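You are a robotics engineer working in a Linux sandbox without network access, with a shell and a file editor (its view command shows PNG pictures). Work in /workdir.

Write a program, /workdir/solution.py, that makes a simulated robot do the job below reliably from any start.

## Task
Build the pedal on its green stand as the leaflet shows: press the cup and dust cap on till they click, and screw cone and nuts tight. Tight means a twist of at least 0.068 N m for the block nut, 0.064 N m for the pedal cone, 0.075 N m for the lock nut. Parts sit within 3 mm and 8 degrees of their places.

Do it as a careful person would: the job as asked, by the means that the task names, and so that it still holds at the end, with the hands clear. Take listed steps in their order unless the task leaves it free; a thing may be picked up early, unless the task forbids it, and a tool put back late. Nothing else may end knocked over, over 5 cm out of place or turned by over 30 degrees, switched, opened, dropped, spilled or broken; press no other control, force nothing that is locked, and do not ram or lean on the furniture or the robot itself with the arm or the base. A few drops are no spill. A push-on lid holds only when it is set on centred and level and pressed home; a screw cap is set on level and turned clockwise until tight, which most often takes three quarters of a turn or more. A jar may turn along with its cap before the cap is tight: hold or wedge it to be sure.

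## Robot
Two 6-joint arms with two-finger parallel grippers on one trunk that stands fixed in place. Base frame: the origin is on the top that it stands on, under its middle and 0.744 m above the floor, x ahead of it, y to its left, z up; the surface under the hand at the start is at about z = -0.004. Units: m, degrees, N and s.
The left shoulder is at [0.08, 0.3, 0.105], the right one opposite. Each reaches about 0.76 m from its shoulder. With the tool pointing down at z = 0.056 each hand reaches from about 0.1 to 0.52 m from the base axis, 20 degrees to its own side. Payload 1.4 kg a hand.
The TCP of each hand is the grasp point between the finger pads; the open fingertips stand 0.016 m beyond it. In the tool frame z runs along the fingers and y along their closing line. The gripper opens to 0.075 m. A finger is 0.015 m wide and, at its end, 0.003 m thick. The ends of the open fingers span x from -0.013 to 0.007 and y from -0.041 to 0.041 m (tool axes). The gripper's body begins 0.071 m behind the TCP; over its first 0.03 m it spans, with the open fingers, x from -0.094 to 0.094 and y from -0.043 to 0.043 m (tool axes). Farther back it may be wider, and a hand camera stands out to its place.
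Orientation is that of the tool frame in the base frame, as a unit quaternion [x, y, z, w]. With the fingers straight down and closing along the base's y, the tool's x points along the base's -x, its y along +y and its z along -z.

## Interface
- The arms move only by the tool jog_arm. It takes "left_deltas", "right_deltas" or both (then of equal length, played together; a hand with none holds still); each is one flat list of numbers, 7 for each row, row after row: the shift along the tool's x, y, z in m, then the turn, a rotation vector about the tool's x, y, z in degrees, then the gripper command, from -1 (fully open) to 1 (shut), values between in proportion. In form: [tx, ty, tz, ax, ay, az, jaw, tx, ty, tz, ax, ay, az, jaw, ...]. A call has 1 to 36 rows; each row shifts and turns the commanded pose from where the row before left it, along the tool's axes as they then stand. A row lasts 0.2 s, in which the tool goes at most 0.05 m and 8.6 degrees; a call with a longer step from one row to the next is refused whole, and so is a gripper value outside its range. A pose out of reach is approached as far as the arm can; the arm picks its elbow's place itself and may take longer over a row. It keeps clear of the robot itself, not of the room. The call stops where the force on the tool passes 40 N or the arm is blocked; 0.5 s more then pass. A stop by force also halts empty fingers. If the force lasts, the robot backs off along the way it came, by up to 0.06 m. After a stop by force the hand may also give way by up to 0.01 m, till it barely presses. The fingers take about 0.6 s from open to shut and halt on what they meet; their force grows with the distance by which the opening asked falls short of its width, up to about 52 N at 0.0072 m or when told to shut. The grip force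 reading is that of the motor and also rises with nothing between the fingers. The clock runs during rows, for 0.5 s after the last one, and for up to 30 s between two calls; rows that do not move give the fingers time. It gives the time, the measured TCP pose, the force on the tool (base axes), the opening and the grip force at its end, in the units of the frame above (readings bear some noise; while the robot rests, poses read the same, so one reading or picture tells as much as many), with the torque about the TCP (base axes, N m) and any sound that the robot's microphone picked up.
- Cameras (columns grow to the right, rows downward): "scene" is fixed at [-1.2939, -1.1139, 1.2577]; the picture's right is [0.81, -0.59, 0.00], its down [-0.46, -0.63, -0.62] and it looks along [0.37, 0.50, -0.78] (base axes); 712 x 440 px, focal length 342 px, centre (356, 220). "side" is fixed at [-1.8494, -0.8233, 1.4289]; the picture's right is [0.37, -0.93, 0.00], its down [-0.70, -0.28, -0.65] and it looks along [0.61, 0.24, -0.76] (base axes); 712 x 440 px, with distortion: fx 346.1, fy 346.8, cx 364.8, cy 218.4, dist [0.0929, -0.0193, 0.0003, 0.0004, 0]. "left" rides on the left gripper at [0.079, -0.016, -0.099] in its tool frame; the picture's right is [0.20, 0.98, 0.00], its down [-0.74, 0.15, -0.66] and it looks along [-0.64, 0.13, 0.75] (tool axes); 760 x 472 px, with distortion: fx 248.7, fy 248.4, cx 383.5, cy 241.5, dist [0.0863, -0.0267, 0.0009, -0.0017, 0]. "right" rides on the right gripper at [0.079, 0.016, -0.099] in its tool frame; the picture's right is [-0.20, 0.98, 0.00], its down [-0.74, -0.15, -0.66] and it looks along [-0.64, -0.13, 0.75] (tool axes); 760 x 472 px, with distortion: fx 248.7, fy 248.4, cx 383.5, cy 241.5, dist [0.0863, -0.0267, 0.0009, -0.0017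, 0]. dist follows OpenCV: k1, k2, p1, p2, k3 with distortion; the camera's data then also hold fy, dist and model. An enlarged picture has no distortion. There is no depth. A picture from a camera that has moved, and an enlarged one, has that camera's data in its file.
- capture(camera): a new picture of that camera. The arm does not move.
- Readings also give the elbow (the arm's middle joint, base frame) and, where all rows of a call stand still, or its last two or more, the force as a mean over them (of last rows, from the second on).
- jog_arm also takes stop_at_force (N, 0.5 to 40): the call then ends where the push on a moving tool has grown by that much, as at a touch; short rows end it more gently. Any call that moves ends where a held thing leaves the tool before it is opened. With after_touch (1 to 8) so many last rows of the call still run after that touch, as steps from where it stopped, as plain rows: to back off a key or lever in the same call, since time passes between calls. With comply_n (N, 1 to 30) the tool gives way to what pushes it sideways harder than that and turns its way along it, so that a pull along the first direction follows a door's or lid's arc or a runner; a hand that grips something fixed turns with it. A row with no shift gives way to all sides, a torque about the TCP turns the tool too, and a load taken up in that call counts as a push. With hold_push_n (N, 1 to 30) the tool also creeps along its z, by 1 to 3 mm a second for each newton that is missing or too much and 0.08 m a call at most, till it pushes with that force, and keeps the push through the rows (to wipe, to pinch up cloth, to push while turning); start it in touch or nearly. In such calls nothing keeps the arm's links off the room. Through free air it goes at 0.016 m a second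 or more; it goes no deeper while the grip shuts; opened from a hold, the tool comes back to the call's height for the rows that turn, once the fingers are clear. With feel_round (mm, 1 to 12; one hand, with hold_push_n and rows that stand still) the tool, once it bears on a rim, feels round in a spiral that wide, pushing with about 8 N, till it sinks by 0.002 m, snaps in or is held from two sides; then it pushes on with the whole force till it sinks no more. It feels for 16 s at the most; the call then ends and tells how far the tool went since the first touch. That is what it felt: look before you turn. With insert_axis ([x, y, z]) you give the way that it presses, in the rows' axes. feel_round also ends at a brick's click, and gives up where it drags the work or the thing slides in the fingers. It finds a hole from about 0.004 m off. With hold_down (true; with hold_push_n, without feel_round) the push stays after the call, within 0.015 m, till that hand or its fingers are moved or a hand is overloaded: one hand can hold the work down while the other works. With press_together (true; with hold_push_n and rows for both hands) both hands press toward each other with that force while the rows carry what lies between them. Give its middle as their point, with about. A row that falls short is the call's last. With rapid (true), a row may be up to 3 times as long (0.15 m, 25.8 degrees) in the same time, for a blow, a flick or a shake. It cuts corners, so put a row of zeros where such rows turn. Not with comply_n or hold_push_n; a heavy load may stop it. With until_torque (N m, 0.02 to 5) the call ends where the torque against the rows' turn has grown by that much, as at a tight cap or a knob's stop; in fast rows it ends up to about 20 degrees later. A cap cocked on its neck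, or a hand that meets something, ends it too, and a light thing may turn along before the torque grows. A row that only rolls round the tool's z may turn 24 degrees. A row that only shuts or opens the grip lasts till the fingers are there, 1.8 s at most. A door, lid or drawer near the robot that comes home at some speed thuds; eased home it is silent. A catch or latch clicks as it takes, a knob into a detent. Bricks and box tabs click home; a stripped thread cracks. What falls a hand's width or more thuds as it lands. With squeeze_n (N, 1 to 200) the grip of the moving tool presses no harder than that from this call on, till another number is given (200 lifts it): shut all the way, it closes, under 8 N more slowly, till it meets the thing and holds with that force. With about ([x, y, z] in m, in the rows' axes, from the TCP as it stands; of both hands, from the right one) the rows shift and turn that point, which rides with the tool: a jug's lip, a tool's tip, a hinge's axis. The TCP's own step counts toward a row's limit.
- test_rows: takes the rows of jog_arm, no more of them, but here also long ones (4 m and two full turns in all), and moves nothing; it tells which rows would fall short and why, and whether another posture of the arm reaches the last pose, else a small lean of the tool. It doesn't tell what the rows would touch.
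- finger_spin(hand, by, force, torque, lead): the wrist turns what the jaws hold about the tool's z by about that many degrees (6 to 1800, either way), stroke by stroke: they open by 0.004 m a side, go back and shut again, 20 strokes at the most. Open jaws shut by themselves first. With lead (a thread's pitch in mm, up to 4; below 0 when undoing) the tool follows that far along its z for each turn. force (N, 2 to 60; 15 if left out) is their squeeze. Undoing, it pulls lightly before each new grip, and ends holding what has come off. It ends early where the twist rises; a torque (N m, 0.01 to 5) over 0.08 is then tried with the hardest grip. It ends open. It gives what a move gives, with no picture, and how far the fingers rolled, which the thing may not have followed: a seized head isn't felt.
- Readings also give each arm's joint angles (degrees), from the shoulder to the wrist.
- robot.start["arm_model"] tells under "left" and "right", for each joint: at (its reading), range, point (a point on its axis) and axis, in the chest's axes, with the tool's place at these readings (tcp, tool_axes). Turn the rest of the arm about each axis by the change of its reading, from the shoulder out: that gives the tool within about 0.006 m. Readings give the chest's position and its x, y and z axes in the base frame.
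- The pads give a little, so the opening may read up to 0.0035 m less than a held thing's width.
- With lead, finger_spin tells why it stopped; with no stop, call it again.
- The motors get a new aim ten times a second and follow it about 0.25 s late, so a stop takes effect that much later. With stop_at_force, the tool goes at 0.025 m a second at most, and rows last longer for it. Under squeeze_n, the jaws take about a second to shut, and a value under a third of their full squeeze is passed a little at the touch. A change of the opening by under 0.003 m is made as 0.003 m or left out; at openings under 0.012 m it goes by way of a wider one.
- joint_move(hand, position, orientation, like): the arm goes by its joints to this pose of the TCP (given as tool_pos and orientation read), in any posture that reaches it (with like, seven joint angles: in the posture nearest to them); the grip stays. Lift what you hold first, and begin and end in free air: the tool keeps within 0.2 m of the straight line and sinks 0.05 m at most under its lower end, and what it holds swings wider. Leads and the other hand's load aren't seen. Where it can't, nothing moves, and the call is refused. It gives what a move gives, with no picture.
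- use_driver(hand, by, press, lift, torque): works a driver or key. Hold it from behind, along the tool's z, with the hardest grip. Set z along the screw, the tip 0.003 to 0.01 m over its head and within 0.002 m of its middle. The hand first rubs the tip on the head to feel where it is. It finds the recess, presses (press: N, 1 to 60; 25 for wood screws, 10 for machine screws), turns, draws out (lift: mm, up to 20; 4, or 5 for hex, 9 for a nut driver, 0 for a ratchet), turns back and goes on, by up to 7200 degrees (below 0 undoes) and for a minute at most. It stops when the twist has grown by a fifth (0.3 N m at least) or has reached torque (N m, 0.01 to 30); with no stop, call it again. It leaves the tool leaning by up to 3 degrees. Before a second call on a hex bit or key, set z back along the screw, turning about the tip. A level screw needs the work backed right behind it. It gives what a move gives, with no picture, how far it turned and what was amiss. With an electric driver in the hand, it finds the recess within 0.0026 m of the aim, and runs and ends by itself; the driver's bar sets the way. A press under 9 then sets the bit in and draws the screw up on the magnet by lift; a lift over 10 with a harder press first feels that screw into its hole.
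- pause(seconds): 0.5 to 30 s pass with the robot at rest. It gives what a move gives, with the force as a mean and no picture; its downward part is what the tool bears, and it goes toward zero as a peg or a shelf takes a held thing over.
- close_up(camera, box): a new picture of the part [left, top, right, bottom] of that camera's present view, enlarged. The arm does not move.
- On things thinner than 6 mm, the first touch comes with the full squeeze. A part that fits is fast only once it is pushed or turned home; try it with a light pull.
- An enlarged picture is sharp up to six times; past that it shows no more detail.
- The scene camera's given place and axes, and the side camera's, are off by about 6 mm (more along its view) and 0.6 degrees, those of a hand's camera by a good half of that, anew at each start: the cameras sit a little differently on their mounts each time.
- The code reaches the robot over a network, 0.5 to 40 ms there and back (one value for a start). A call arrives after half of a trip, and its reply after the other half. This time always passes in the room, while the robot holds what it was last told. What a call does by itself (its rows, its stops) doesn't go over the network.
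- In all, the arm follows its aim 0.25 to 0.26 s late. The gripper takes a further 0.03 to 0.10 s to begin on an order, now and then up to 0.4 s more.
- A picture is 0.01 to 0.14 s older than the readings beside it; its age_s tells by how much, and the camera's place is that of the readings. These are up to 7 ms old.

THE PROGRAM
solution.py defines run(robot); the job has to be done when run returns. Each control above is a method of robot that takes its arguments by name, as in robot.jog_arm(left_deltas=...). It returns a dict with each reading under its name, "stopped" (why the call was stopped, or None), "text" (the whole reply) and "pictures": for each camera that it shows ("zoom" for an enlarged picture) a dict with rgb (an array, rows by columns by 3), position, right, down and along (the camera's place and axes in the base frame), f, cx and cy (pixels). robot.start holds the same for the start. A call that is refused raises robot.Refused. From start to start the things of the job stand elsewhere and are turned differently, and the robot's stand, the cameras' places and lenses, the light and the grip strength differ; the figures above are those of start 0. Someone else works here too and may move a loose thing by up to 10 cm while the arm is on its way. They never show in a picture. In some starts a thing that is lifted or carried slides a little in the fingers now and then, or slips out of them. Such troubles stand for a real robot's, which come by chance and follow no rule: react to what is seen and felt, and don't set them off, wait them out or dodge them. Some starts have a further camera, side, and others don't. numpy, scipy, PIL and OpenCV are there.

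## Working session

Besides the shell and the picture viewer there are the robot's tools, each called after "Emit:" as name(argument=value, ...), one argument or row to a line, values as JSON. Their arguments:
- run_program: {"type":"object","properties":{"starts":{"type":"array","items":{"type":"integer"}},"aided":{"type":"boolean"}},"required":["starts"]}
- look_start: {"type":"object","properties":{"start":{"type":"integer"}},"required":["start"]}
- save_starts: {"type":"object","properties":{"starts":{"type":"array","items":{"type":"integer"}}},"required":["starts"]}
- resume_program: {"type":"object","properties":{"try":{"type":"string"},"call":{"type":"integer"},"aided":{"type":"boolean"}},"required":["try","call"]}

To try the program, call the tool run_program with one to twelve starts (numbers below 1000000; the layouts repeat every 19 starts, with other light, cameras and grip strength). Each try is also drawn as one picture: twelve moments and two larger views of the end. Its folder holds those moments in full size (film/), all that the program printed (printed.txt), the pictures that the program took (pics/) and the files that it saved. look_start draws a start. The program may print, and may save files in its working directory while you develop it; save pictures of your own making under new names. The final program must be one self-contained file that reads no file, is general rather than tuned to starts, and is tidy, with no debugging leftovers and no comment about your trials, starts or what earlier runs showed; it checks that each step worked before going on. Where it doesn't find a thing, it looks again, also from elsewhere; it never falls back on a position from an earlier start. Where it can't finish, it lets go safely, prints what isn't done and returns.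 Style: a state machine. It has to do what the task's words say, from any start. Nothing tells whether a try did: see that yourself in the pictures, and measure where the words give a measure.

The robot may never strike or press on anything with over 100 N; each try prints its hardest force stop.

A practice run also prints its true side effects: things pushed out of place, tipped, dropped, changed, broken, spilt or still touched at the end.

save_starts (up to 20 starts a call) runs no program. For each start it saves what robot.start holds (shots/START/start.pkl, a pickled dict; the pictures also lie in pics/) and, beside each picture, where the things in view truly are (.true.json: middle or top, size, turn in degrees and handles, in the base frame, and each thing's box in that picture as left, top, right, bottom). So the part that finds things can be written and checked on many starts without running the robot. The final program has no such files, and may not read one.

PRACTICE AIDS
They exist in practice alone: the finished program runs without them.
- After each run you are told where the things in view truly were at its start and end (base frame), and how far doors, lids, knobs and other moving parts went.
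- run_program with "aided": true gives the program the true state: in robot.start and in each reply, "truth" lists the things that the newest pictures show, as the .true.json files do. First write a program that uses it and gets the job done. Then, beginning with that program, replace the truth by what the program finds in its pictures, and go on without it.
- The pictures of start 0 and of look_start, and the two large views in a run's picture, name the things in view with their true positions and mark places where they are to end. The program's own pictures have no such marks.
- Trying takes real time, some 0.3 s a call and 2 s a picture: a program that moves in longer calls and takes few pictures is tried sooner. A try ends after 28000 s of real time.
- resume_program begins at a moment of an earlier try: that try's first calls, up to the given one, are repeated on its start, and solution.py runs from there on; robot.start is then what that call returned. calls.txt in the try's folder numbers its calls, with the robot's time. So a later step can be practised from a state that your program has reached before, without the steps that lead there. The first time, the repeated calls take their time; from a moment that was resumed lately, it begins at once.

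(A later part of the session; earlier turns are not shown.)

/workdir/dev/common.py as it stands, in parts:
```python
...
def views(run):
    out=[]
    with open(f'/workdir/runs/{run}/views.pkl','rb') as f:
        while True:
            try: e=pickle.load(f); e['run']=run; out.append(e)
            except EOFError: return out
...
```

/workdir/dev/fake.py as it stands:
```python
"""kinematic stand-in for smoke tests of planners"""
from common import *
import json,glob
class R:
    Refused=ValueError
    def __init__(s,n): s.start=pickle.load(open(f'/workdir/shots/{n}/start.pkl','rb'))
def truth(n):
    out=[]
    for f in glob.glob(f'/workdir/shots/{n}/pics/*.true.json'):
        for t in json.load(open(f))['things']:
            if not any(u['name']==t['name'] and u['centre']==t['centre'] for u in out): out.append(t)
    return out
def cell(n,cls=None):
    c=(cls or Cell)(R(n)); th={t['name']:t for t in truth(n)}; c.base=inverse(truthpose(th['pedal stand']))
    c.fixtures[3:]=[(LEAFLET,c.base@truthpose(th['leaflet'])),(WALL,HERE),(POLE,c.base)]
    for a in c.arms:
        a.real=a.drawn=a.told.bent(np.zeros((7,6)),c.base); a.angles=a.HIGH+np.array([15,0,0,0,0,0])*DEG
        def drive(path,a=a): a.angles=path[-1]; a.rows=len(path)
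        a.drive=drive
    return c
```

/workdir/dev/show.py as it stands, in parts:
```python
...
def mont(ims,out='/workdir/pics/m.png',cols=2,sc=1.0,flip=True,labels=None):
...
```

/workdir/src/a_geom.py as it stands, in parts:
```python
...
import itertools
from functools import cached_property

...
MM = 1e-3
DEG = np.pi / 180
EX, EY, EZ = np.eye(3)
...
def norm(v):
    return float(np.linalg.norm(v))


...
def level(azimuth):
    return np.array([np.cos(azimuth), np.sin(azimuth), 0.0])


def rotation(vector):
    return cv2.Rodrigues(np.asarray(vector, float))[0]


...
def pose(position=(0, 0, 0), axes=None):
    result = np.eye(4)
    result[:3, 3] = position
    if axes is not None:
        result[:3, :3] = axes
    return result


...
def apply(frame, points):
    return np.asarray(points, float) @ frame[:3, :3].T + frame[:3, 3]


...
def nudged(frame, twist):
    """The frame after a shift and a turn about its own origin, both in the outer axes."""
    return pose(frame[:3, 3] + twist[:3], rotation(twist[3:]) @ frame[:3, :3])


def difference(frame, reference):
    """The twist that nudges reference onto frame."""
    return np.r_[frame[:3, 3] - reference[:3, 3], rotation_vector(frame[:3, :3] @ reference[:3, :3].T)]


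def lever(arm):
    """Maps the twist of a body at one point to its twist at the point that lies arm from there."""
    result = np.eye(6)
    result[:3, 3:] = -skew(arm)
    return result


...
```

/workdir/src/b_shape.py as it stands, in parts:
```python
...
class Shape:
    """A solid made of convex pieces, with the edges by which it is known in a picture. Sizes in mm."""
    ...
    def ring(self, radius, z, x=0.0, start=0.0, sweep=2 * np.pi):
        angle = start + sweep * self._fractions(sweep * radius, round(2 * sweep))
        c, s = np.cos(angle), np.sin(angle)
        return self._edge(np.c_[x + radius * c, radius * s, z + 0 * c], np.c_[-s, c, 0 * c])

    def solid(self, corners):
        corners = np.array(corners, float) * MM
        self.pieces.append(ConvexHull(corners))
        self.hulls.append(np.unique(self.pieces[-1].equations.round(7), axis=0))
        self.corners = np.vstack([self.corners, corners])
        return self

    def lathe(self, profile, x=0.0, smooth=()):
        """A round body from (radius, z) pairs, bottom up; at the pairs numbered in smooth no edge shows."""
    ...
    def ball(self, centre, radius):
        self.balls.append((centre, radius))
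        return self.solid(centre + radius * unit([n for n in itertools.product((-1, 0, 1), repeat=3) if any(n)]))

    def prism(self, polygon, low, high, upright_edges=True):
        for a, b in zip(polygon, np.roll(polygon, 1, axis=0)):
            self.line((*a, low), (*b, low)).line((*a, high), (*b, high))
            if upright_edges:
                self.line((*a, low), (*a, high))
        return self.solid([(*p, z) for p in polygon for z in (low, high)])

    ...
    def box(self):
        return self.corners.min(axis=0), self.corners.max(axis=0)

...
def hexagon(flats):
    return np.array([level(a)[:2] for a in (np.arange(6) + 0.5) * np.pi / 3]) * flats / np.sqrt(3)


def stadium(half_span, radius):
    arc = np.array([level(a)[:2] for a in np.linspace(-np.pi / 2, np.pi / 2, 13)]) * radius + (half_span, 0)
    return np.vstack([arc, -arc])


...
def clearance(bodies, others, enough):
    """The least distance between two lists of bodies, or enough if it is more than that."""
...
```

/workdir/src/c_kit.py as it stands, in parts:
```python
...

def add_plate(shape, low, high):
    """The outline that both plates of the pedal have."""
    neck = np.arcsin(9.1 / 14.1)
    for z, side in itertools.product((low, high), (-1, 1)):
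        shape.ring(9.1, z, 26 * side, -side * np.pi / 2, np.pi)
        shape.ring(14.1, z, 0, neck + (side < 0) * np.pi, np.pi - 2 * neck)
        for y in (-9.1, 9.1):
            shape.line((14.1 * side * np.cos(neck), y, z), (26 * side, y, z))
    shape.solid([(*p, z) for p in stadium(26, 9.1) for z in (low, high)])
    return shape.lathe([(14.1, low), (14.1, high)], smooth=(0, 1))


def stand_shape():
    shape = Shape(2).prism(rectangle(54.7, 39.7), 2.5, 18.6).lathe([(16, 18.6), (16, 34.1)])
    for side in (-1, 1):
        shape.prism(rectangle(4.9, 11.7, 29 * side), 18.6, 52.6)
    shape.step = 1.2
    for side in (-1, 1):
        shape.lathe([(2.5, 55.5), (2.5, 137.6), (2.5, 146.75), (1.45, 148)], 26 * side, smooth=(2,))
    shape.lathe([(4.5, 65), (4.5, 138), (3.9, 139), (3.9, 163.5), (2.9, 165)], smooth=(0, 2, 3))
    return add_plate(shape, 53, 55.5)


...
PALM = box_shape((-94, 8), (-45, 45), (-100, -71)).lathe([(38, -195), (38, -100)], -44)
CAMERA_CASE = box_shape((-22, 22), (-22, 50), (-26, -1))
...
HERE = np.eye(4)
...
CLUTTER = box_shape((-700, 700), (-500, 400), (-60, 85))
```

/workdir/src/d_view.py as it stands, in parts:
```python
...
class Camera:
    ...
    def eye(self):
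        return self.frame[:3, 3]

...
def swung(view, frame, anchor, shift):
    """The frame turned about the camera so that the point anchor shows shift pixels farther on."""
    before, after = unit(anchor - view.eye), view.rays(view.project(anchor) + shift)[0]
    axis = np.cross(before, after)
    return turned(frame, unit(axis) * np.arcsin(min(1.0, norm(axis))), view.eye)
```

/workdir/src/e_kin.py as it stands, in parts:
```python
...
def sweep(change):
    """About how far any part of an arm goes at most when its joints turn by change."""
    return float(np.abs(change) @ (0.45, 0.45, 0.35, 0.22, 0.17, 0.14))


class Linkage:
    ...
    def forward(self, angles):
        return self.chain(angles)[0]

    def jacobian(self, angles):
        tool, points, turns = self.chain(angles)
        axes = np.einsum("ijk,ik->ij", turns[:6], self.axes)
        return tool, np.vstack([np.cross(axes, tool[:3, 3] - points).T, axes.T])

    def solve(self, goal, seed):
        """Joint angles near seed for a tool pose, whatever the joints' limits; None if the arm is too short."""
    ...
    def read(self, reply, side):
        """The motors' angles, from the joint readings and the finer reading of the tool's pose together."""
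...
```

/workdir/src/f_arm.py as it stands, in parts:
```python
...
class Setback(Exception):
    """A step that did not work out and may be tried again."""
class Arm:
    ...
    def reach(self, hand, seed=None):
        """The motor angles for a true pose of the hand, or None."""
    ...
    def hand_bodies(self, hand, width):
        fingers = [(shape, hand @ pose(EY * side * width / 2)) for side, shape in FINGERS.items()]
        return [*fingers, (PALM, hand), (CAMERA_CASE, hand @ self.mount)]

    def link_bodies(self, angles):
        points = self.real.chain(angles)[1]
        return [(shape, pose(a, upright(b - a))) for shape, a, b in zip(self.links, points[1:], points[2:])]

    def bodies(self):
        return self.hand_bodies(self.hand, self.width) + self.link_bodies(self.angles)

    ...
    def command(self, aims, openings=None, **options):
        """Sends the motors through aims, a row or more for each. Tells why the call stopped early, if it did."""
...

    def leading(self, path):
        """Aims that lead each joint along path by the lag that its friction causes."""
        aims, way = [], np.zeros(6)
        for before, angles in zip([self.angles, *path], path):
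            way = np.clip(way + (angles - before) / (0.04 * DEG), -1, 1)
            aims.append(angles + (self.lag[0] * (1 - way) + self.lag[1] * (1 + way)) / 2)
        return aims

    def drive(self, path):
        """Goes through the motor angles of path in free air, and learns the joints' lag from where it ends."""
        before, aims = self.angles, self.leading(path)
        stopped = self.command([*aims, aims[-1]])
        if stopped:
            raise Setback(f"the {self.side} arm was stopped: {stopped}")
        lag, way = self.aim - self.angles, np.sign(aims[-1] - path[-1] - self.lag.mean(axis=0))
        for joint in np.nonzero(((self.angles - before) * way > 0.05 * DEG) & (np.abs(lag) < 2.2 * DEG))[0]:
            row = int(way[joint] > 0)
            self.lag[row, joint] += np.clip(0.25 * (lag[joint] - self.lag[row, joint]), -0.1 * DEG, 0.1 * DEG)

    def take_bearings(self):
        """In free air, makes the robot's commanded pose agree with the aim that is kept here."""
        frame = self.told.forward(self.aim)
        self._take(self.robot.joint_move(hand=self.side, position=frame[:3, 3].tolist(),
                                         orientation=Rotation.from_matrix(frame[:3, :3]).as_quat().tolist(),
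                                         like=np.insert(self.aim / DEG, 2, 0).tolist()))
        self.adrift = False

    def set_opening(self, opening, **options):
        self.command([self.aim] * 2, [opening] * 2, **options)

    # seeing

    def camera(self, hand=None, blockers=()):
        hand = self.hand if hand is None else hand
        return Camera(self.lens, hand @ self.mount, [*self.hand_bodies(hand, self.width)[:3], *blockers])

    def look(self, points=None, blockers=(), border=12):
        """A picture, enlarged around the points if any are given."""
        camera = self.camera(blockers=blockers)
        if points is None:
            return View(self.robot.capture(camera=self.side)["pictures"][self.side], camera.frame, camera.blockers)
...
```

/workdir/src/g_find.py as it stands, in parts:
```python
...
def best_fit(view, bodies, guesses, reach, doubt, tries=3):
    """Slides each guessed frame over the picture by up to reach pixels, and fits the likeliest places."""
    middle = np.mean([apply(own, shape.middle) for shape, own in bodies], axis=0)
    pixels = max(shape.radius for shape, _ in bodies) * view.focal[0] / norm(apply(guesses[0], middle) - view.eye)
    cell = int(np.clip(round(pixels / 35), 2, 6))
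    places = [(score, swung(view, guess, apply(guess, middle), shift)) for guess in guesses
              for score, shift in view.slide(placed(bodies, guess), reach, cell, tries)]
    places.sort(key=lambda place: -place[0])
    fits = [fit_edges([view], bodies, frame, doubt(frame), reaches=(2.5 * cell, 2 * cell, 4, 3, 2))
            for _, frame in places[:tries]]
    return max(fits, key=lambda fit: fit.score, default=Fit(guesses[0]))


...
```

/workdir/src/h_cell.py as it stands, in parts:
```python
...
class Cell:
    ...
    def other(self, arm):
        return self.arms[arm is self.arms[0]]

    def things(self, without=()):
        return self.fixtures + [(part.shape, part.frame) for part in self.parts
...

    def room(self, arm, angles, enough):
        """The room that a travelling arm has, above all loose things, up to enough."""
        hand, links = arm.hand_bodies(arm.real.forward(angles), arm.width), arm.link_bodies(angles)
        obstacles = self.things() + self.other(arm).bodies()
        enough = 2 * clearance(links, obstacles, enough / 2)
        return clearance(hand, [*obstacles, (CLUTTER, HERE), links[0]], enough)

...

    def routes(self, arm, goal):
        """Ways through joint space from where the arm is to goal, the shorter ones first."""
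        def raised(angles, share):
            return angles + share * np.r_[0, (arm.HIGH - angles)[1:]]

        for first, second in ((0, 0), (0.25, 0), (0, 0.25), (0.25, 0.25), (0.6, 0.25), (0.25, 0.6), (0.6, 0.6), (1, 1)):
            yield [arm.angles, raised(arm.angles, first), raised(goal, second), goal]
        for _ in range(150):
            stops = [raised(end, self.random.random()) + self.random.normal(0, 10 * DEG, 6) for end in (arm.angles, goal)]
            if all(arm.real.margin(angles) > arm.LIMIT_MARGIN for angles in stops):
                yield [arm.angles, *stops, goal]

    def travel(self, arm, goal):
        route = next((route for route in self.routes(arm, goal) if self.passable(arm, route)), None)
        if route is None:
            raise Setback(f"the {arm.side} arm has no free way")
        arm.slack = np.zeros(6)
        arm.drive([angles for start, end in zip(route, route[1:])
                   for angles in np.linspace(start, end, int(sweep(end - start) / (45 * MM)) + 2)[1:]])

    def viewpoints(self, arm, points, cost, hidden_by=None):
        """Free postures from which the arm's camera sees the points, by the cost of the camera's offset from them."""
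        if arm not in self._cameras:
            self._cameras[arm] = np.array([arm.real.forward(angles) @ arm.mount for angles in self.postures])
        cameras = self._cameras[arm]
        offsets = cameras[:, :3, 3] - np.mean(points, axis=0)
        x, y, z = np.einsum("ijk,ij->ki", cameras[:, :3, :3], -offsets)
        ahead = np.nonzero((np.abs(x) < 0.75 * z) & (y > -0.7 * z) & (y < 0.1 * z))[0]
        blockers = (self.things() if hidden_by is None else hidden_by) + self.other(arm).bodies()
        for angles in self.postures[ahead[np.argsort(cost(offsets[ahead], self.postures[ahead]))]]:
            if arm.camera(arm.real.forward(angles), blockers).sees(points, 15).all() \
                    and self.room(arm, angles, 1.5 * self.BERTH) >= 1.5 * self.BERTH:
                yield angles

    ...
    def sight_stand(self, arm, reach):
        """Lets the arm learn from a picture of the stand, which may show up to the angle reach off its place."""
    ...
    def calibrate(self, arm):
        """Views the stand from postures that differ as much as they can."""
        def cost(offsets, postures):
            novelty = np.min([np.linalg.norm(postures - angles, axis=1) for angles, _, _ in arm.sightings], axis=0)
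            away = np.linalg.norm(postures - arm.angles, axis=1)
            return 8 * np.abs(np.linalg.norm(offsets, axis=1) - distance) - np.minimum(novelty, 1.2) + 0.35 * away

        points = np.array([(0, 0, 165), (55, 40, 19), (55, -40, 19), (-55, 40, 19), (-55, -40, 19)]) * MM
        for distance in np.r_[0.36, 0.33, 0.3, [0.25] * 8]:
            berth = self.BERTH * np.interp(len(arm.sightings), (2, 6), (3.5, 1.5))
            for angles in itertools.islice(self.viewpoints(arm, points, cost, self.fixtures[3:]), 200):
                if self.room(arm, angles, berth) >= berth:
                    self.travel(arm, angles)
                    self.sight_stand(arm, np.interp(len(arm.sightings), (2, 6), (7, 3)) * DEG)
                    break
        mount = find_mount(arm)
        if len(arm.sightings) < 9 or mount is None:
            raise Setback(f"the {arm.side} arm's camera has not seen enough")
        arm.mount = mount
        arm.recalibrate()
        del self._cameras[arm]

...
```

View /workdir/pics/m.png

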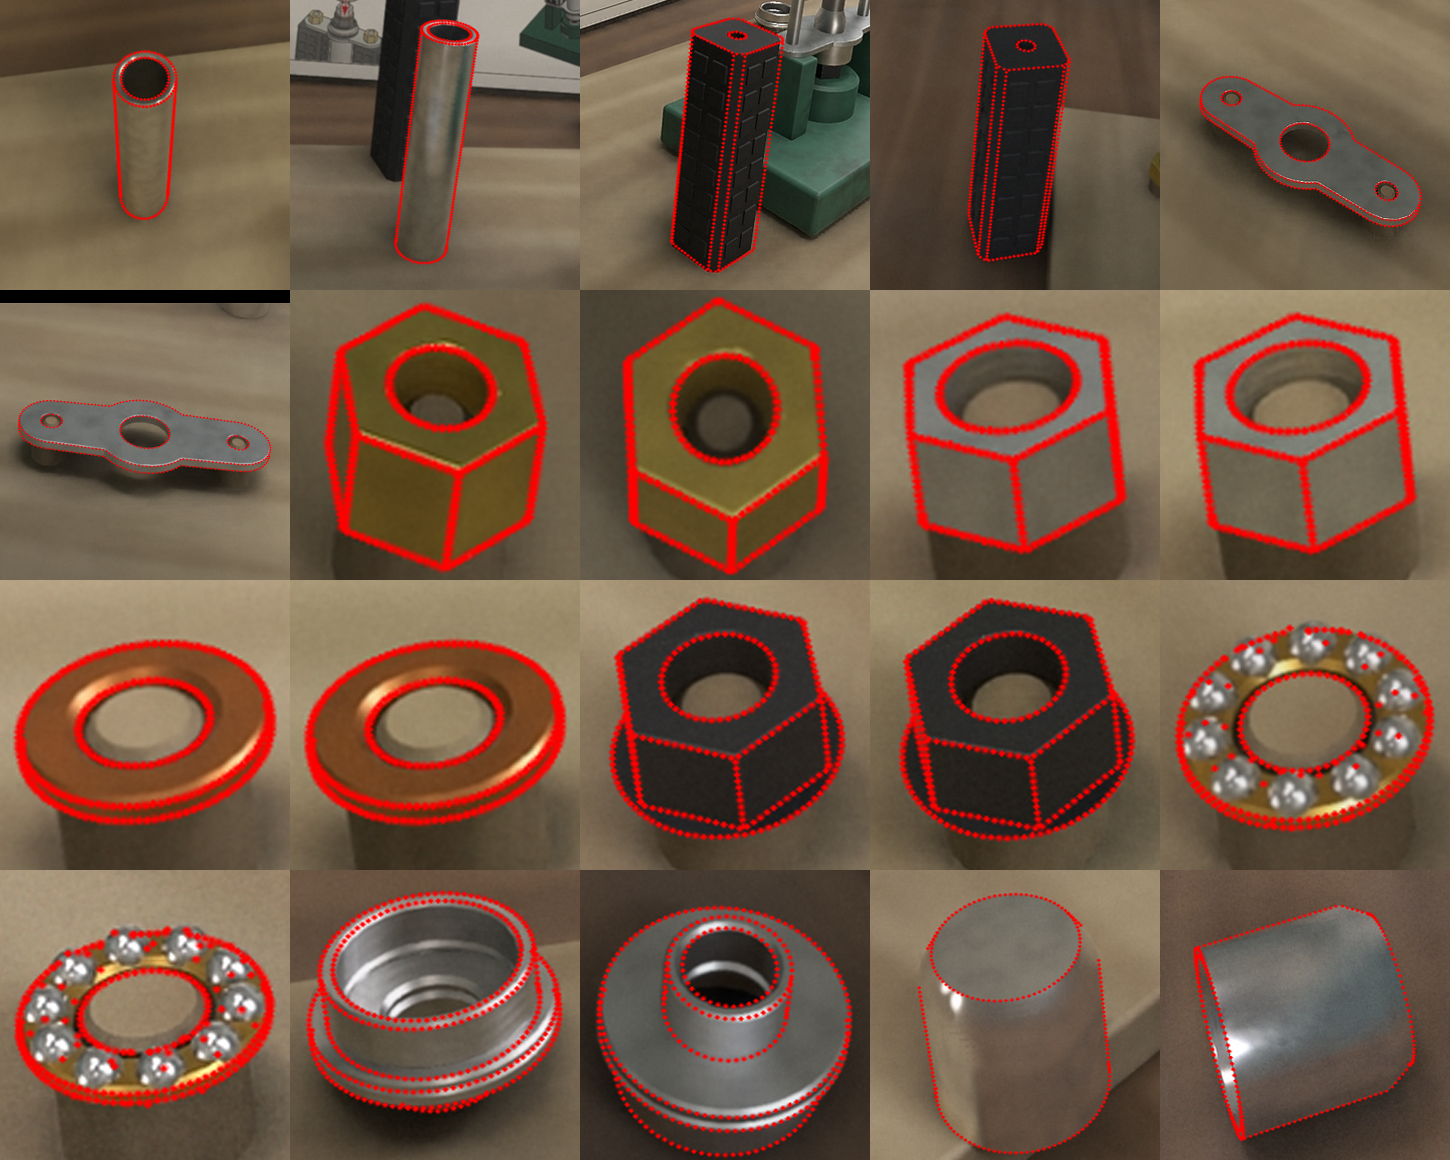

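```bash
cd /workdir && python3 - <<'E'
s=open('src/c_kit.py').read()
old=s[s.index('def add_plate'):s.index('def stand_shape')]
new='''def add_plate(shape, low, high):
    """The outline that both plates of the pedal have."""
    neck = np.arcsin(9.45 / 14)
    for z, side in itertools.product((low, high), (-1, 1)):
        shape.ring(9, z, 26 * side, -side * np.pi / 2, np.pi)
        shape.ring(14, z, 0, neck + (side < 0) * np.pi, np.pi - 2 * neck)
        for y in (-1, 1):
            shape.line((14 * side * np.cos(neck), 9.45 * y, z), (26 * side, 9 * y, z))
    shape.solid([(*p, z) for p in stadium(26, 9) for z in (low, high)])
    return shape.lathe([(14, low), (14, high)], smooth=(0, 1))


'''
s=s.replace(old,new)
s+='''

def block_shape():
    corners = [(rotation(EZ * k * np.pi / 2) @ (11.5, y, 0))[:2] for k in range(4) for y in (-9.05, 9.05)]
    return Shape(1.5).prism(corners, 0, 80).ring(2.86, 0).ring(2.86, 80)


def plate_shape():
    shape = add_plate(Shape(1), 0.15, 2.35)
    for (radius, x), z in itertools.product([(2.9, -26), (6.85, 0), (2.9, 26)], (0.15, 2.35)):
        shape.ring(radius, z, x)
    return shape


def nut_shape(flats, height, bore):
    return Shape(0.5).prism(hexagon(flats), 0, height).ring(bore, 0).ring(bore, height)


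def cage_shape():
    shape = Shape(0.6).lathe([(8.83, 1.65), (8.83, 2.35)]).ring(4.5, 1.65).ring(4.5, 2.35)
    for k in range(11):
        shape.ball(6.8 * level(k * 2 * np.pi / 11) + 2 * EZ, 1.83)
    return shape


@dataclass(frozen=True, eq=False)
class Kind:
    """A kind of part. Its frame lies in the middle of its underside as it is built in. Sizes in mm, angles in degrees."""
    name: str
    shape: Shape
    folds: int  # how many turns about its axis look alike; 0 if all do
    reversible: bool
    grip_turns: Sequence  # the turns about its axis at which fingers can close on it
    bands: Sequence  # (width, lowest, highest) of the stretches that the fingers may cover, the best one first

    @property
    def height(self):
        return self.shape.box[1][2]


ALL_ROUND, SIX_FLATS = range(0, 360, 15), range(30, 360, 60)
BARREL = Kind("barrel", Shape(1).lathe([(8.73, 0), (8.73, 80)]).ring(6.63, 0).ring(6.63, 80),
              0, True, ALL_ROUND, [(17.5, 55, 25)])
BLOCK = Kind("tread block", block_shape(), 4, True, range(0, 360, 90), [(23, 55, 25), (23, 68, 12)])
PLATE = Kind("end plate", plate_shape(), 2, True, (0, 15, -15, 30, -30, 180, 195, 165, 210, 150),
             [(28, -3, 5.5), (28, 0.3, 2.2)])
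NUT = Kind("block nut", nut_shape(10, 6.9, 2.76), 6, True, SIX_FLATS, [(10, -1, 8), (10, 1, 6)])
CUP = Kind("cup", Shape(0.8).lathe([(6.4, 0), (6.4, 6), (13, 6), (13, 8), (11.1, 8), (11.1, 14)]).ring(9.77, 14).ring(4.9, 0),
           0, False, ALL_ROUND, [(22.2, 9, None), (12.8, None, 5)])
CAGE = Kind("ball cage", cage_shape(), 11, True, ALL_ROUND, [(17.6, -2, 6), (17.6, 0.4, 3.6)])
CONE = Kind("cone", Shape(0.6).prism(hexagon(14), 2.6, 9.4).lathe([(5.5, 0), (8.55, 2.6)]).ring(4.23, 9.4).ring(4.23, 0),
            6, False, SIX_FLATS, [(14, 3.6, None), (17, None, 5)])
WASHER = Kind("washer", Shape(0.5).lathe([(8, 0.2), (8, 1.35)]).ring(4.22, 0.2).ring(4.22, 1.35),
              0, True, ALL_ROUND, [(16, -3, 4.5), (16, 0.1, 1.5)])
LOCK_NUT = Kind("lock nut", nut_shape(12, 6.5, 4.18), 6, True, SIX_FLATS, [(12, 0.5, 6), (12, 1.5, 5)])
CAP = Kind("dust cap", Shape(0.8).lathe([(13, 0), (13, 22), (10.65, 26)], smooth=(1,)).ring(11.9, 0),
           0, False, ALL_ROUND, [(26, 8, 14)])


@dataclass(frozen=True, eq=False)
class Step:
    """One step of the leaflet. Lengths in mm."""
    kind: Kind
    x: float  # which of the two rods and the spindle takes the part
    seat: float  # the height at which it ends
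    peg: tuple = None  # where the board keeps the part
    fixing: str = "lay"
    torque: float = 0.0

    @property
    def tip(self):
        return (148 if self.x else 165) * MM

    def frame(self, height=None, yaw=0.0):
        return pose((self.x * MM, 0, self.seat * MM if height is None else height), rotation(EZ * yaw))


STEPS = [Step(BARREL, 0, 55.5, (-115, 50, 0)),
         Step(BLOCK, -26, 55.5, (-235, 50, 0)),
         Step(BLOCK, 26, 55.5, (-175, 50, 0)),
         Step(PLATE, 0, 135.5, (-150, -45, 9)),
         Step(NUT, -26, 138, (-240, -70, 6), "screw", 0.068),
         Step(NUT, 26, 138, (-240, -20, 6), "screw", 0.068),
         Step(CUP, 0, 132, (110, 50, 4), "press"),
         Step(CAGE, 0, 140, (170, 50, 8)),
         Step(CONE, 0, 142, (230, 50, 5), "screw", 0.064),
         Step(WASHER, 0, 151.4, (110, -40, 9)),
         Step(LOCK_NUT, 0, 153, (170, -40, 6), "screw", 0.075),
         Step(CAP, 0, 140, (230, -40, 0), "press")]


@dataclass(eq=False)
class Part:
    """A part, with its pose on the board or, while an arm holds it, in that hand."""
    kind: Kind
    frame: np.ndarray = None
    doubt: np.ndarray = None
    holder: object = None
    step: Step = None

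    @property
    def shape(self):
        return self.kind.shape

    @property
    def place(self):
        return self.holder.hand @ self.frame if self.holder else self.frame
'''
open('src/c_kit.py','w').write(s)
s=open('src/a_geom.py').read()
s=s.replace('from functools','from collections.abc import Sequence\nfrom dataclasses import dataclass\nfrom functools')
open('src/a_geom.py','w').write(s)
s=open('src/g_find.py').read()
s=s.replace('''    places = [(score, swung(view, guess, apply(guess, middle), shift)) for guess in guesses''','''    places = [(score, guess, swung(view, guess, apply(guess, middle), shift)) for guess in guesses''')
s=s.replace('''doubt(frame), reaches=(2.5 * cell, 2 * cell, 4, 3, 2))
            for _, frame in places''','''doubt(guess), guess, (2.5 * cell, 2 * cell, 4, 3, 2))
            for _, guess, frame in places''')
open('src/g_find.py','w').write(s)
s=open('src/f_arm.py').read()
old=s[s.index('    def leading'):s.index('    def take_bearings')]
new='''    def leading(self, path):
        """Aims that lead each joint along path by the lag that its friction causes, and each joint's last way."""
        aims, way = [], np.zeros(6)
        for before, angles in zip([self.angles, *path], path):
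            way = np.clip(way + (angles - before) / (0.04 * DEG), -1, 1)
            aims.append(angles + (self.lag[0] * (1 - way) + self.lag[1] * (1 + way)) / 2)
        return aims, way

    def drive(self, path, free=True):
        """Goes through the motor angles of path; in free air it learns the joints' lag from where it ends."""
        aims, way = self.leading(path)
        stopped = self.command([*aims, aims[-1]])
        if stopped:
            raise Setback(f"the {self.side} arm was stopped: {stopped}")
        lag = self.aim - self.angles
        for joint in np.nonzero(free & (np.abs(way) == 1) & (np.abs(lag) < 2.2 * DEG))[0]:
            row = int(way[joint] > 0)
            self.lag[row, joint] += np.clip(0.2 * (lag[joint] - self.lag[row, joint]), -0.07 * DEG, 0.07 * DEG)

    def line(self, start, end, seed, pace):
        """Motor angles that take the hand straight from start to end by pace a row, or None."""
        twist, path = difference(end, start), []
        count = int(max(norm(twist[:3]), 0.15 * norm(twist[3:])) / pace) + 1
        for k in range(1, count + 1):
            path.append(self.reach(nudged(start, twist * k / count), path[-1] if path else seed))
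            if path[-1] is None:
                return None
        return path

    def glide(self, hand, pace=10 * MM, free=True):
        path = self.line(self.hand, hand, self.angles, pace)
        if path is None:
            raise Setback(f"the {self.side} arm cannot reach")
        self.drive(path, free)

    def nudge(self, hand, point, weights, free=True):
        """One small move toward a pose, by those joints that spoil least with their scatter at the point."""
        carry = weights[:, None] * lever(point - self.hand[:3, 3])
        error, effects = carry @ difference(hand, self.hand), carry @ self.real.jacobian(self.angles)[1]
        choices = []
        for used in itertools.product((0, 1), repeat=6):
            columns = effects * used
            step = np.linalg.solve(columns.T @ columns + 1e-5 * np.eye(6), columns.T @ error)
            if any(used):
                choices.append((norm(columns @ step - error) ** 2 + norm(columns * self.STEP_SCATTER) ** 2, step))
        self.drive([self.angles + min(choices, key=lambda choice: choice[0])[1]], free)

    def miss(self, hand, point, weights):
        return norm(weights * (lever(point - self.hand[:3, 3]) @ difference(hand, self.hand)))

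    def settle(self, hand, point, weights, tolerance, tries=6):
        for _ in range(tries):
            if self.miss(hand, point, weights) < tolerance:
                break
            self.nudge(hand, point, weights)

'''
s=s.replace(old,new)
s=s.replace('''        return [*fingers, (PALM, hand), (CAMERA_CASE, hand @ self.mount)]
''','''        return [*fingers, (PALM, hand), (CAMERA_CASE, hand @ self.mount)]

    def load(self, hand):
        return [(self.part.shape, hand @ self.part.frame)] if self.part else []
''')
s=s.replace("return self.hand_bodies(self.hand, self.width) + self.link_bodies(self.angles)","return self.hand_bodies(self.hand, self.width) + self.load(self.hand) + self.link_bodies(self.angles)")
open('src/f_arm.py','w').write(s)
s=open('src/h_cell.py').read()
old=s[s.index('    def room'):s.index('    def routes')]
new='''    def room(self, arm, angles, enough, also=()):
        """The room, up to enough, that an arm has to the known things, and over the height of any loose thing."""
        frame, links = arm.real.forward(angles), arm.link_bodies(angles)
        hand = arm.hand_bodies(frame, arm.width) + arm.load(frame)
        obstacles = [*self.things(), *self.other(arm).bodies(), *also]
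        return np.array([clearance(hand, [*obstacles, links[0]], 2 * clearance(links, obstacles, enough / 2)),
                         clearance(hand, [(CLUTTER, HERE)], enough)])

    def passable(self, arm, route):
        ends = [(angles, self.room(arm, angles, self.BERTH)) for angles in (route[0], route[-1])]
        for start, end in zip(route, route[1:]):
            between = np.linspace(start, end, int(sweep(end - start) / (15 * MM)) + 2)[1:]
            for angles in self.random.permutation(between):
                needed = np.min([room - 2 * MM + 0.06 * sweep(angles - at) for at, room in ends], axis=0)
                if (self.room(arm, angles, self.BERTH) < np.minimum(needed, self.BERTH)).any():
                    return False
        return True

'''
s=s.replace(old,new)
s=s.replace("def viewpoints(self, arm, points, cost, hidden_by=None):","def viewpoints(self, arm, points, cost, blockers, berth=1.5 * BERTH, also=()):")
s=s.replace('''        blockers = (self.things() if hidden_by is None else hidden_by) + self.other(arm).bodies()
''','')
s=s.replace("and self.room(arm, angles, 1.5 * self.BERTH) >= 1.5 * self.BERTH:","and self.room(arm, angles, berth, also).min() >= berth:")
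s=s.replace('''            for angles in itertools.islice(self.viewpoints(arm, points, cost, self.fixtures[3:]), 200):
                if self.room(arm, angles, berth) >= berth:
                    self.travel(arm, angles)
                    self.sight_stand(arm, np.interp(len(arm.sightings), (2, 6), (7, 3)) * DEG)
                    break
''','''            if self.go_to_any(arm, self.viewpoints(arm, points, cost, self.fixtures[3:] + self.other(arm).bodies(), berth)):
                self.sight_stand(arm, np.interp(len(arm.sightings), (2, 6), (7, 3)) * DEG)
''')
s=s.replace('''    def travel(self, arm, goal):
        route = next((route for route in self.routes(arm, goal) if self.passable(arm, route)), None)
        if route is None:
            raise Setback(f"the {arm.side} arm has no free way")
        arm.slack = np.zeros(6)
        arm.drive([angles for start, end in zip(route, route[1:])
                   for angles in np.linspace(start, end, int(sweep(end - start) / (45 * MM)) + 2)[1:]])
''','''    def go_to_any(self, arm, goals):
        """Takes the arm to the first of a few goals to which there is a free way, and tells whether there was one."""
        for goal in itertools.islice(goals, 6):
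            for route in self.routes(arm, goal):
                if self.passable(arm, route):
                    if arm.adrift:
                        arm.take_bearings()
                    arm.slack = np.zeros(6)
                    arm.drive([angles for start, end in zip(route, route[1:])
                               for angles in np.linspace(start, end, int(sweep(end - start) / (45 * MM)) + 2)[1:]])
                    return True
        return False

    def travel(self, arm, goal):
        if not self.go_to_any(arm, [goal]):
            raise Setback(f"the {arm.side} arm has no free way")
''')
open('src/h_cell.py','w').write(s)
E
cd dev; python3 - <<'E'
from fake import *
import glob
# overlay of the hand's collision bodies on the other camera's pictures
ims=[]
for s,ns in((11,None),):
    V=views(f'009_start{s}'); c=cell(s)
d=pickle.load(open('../runs/005_start6/log.pkl','rb')); l=[l for l in d['log'] if l['tag']=='fingers'][0]
ims=[l['pics'][0]['rgb'],l['pics'][1]['rgb']]
mont(ims)
E
```

```text
(no output)
```

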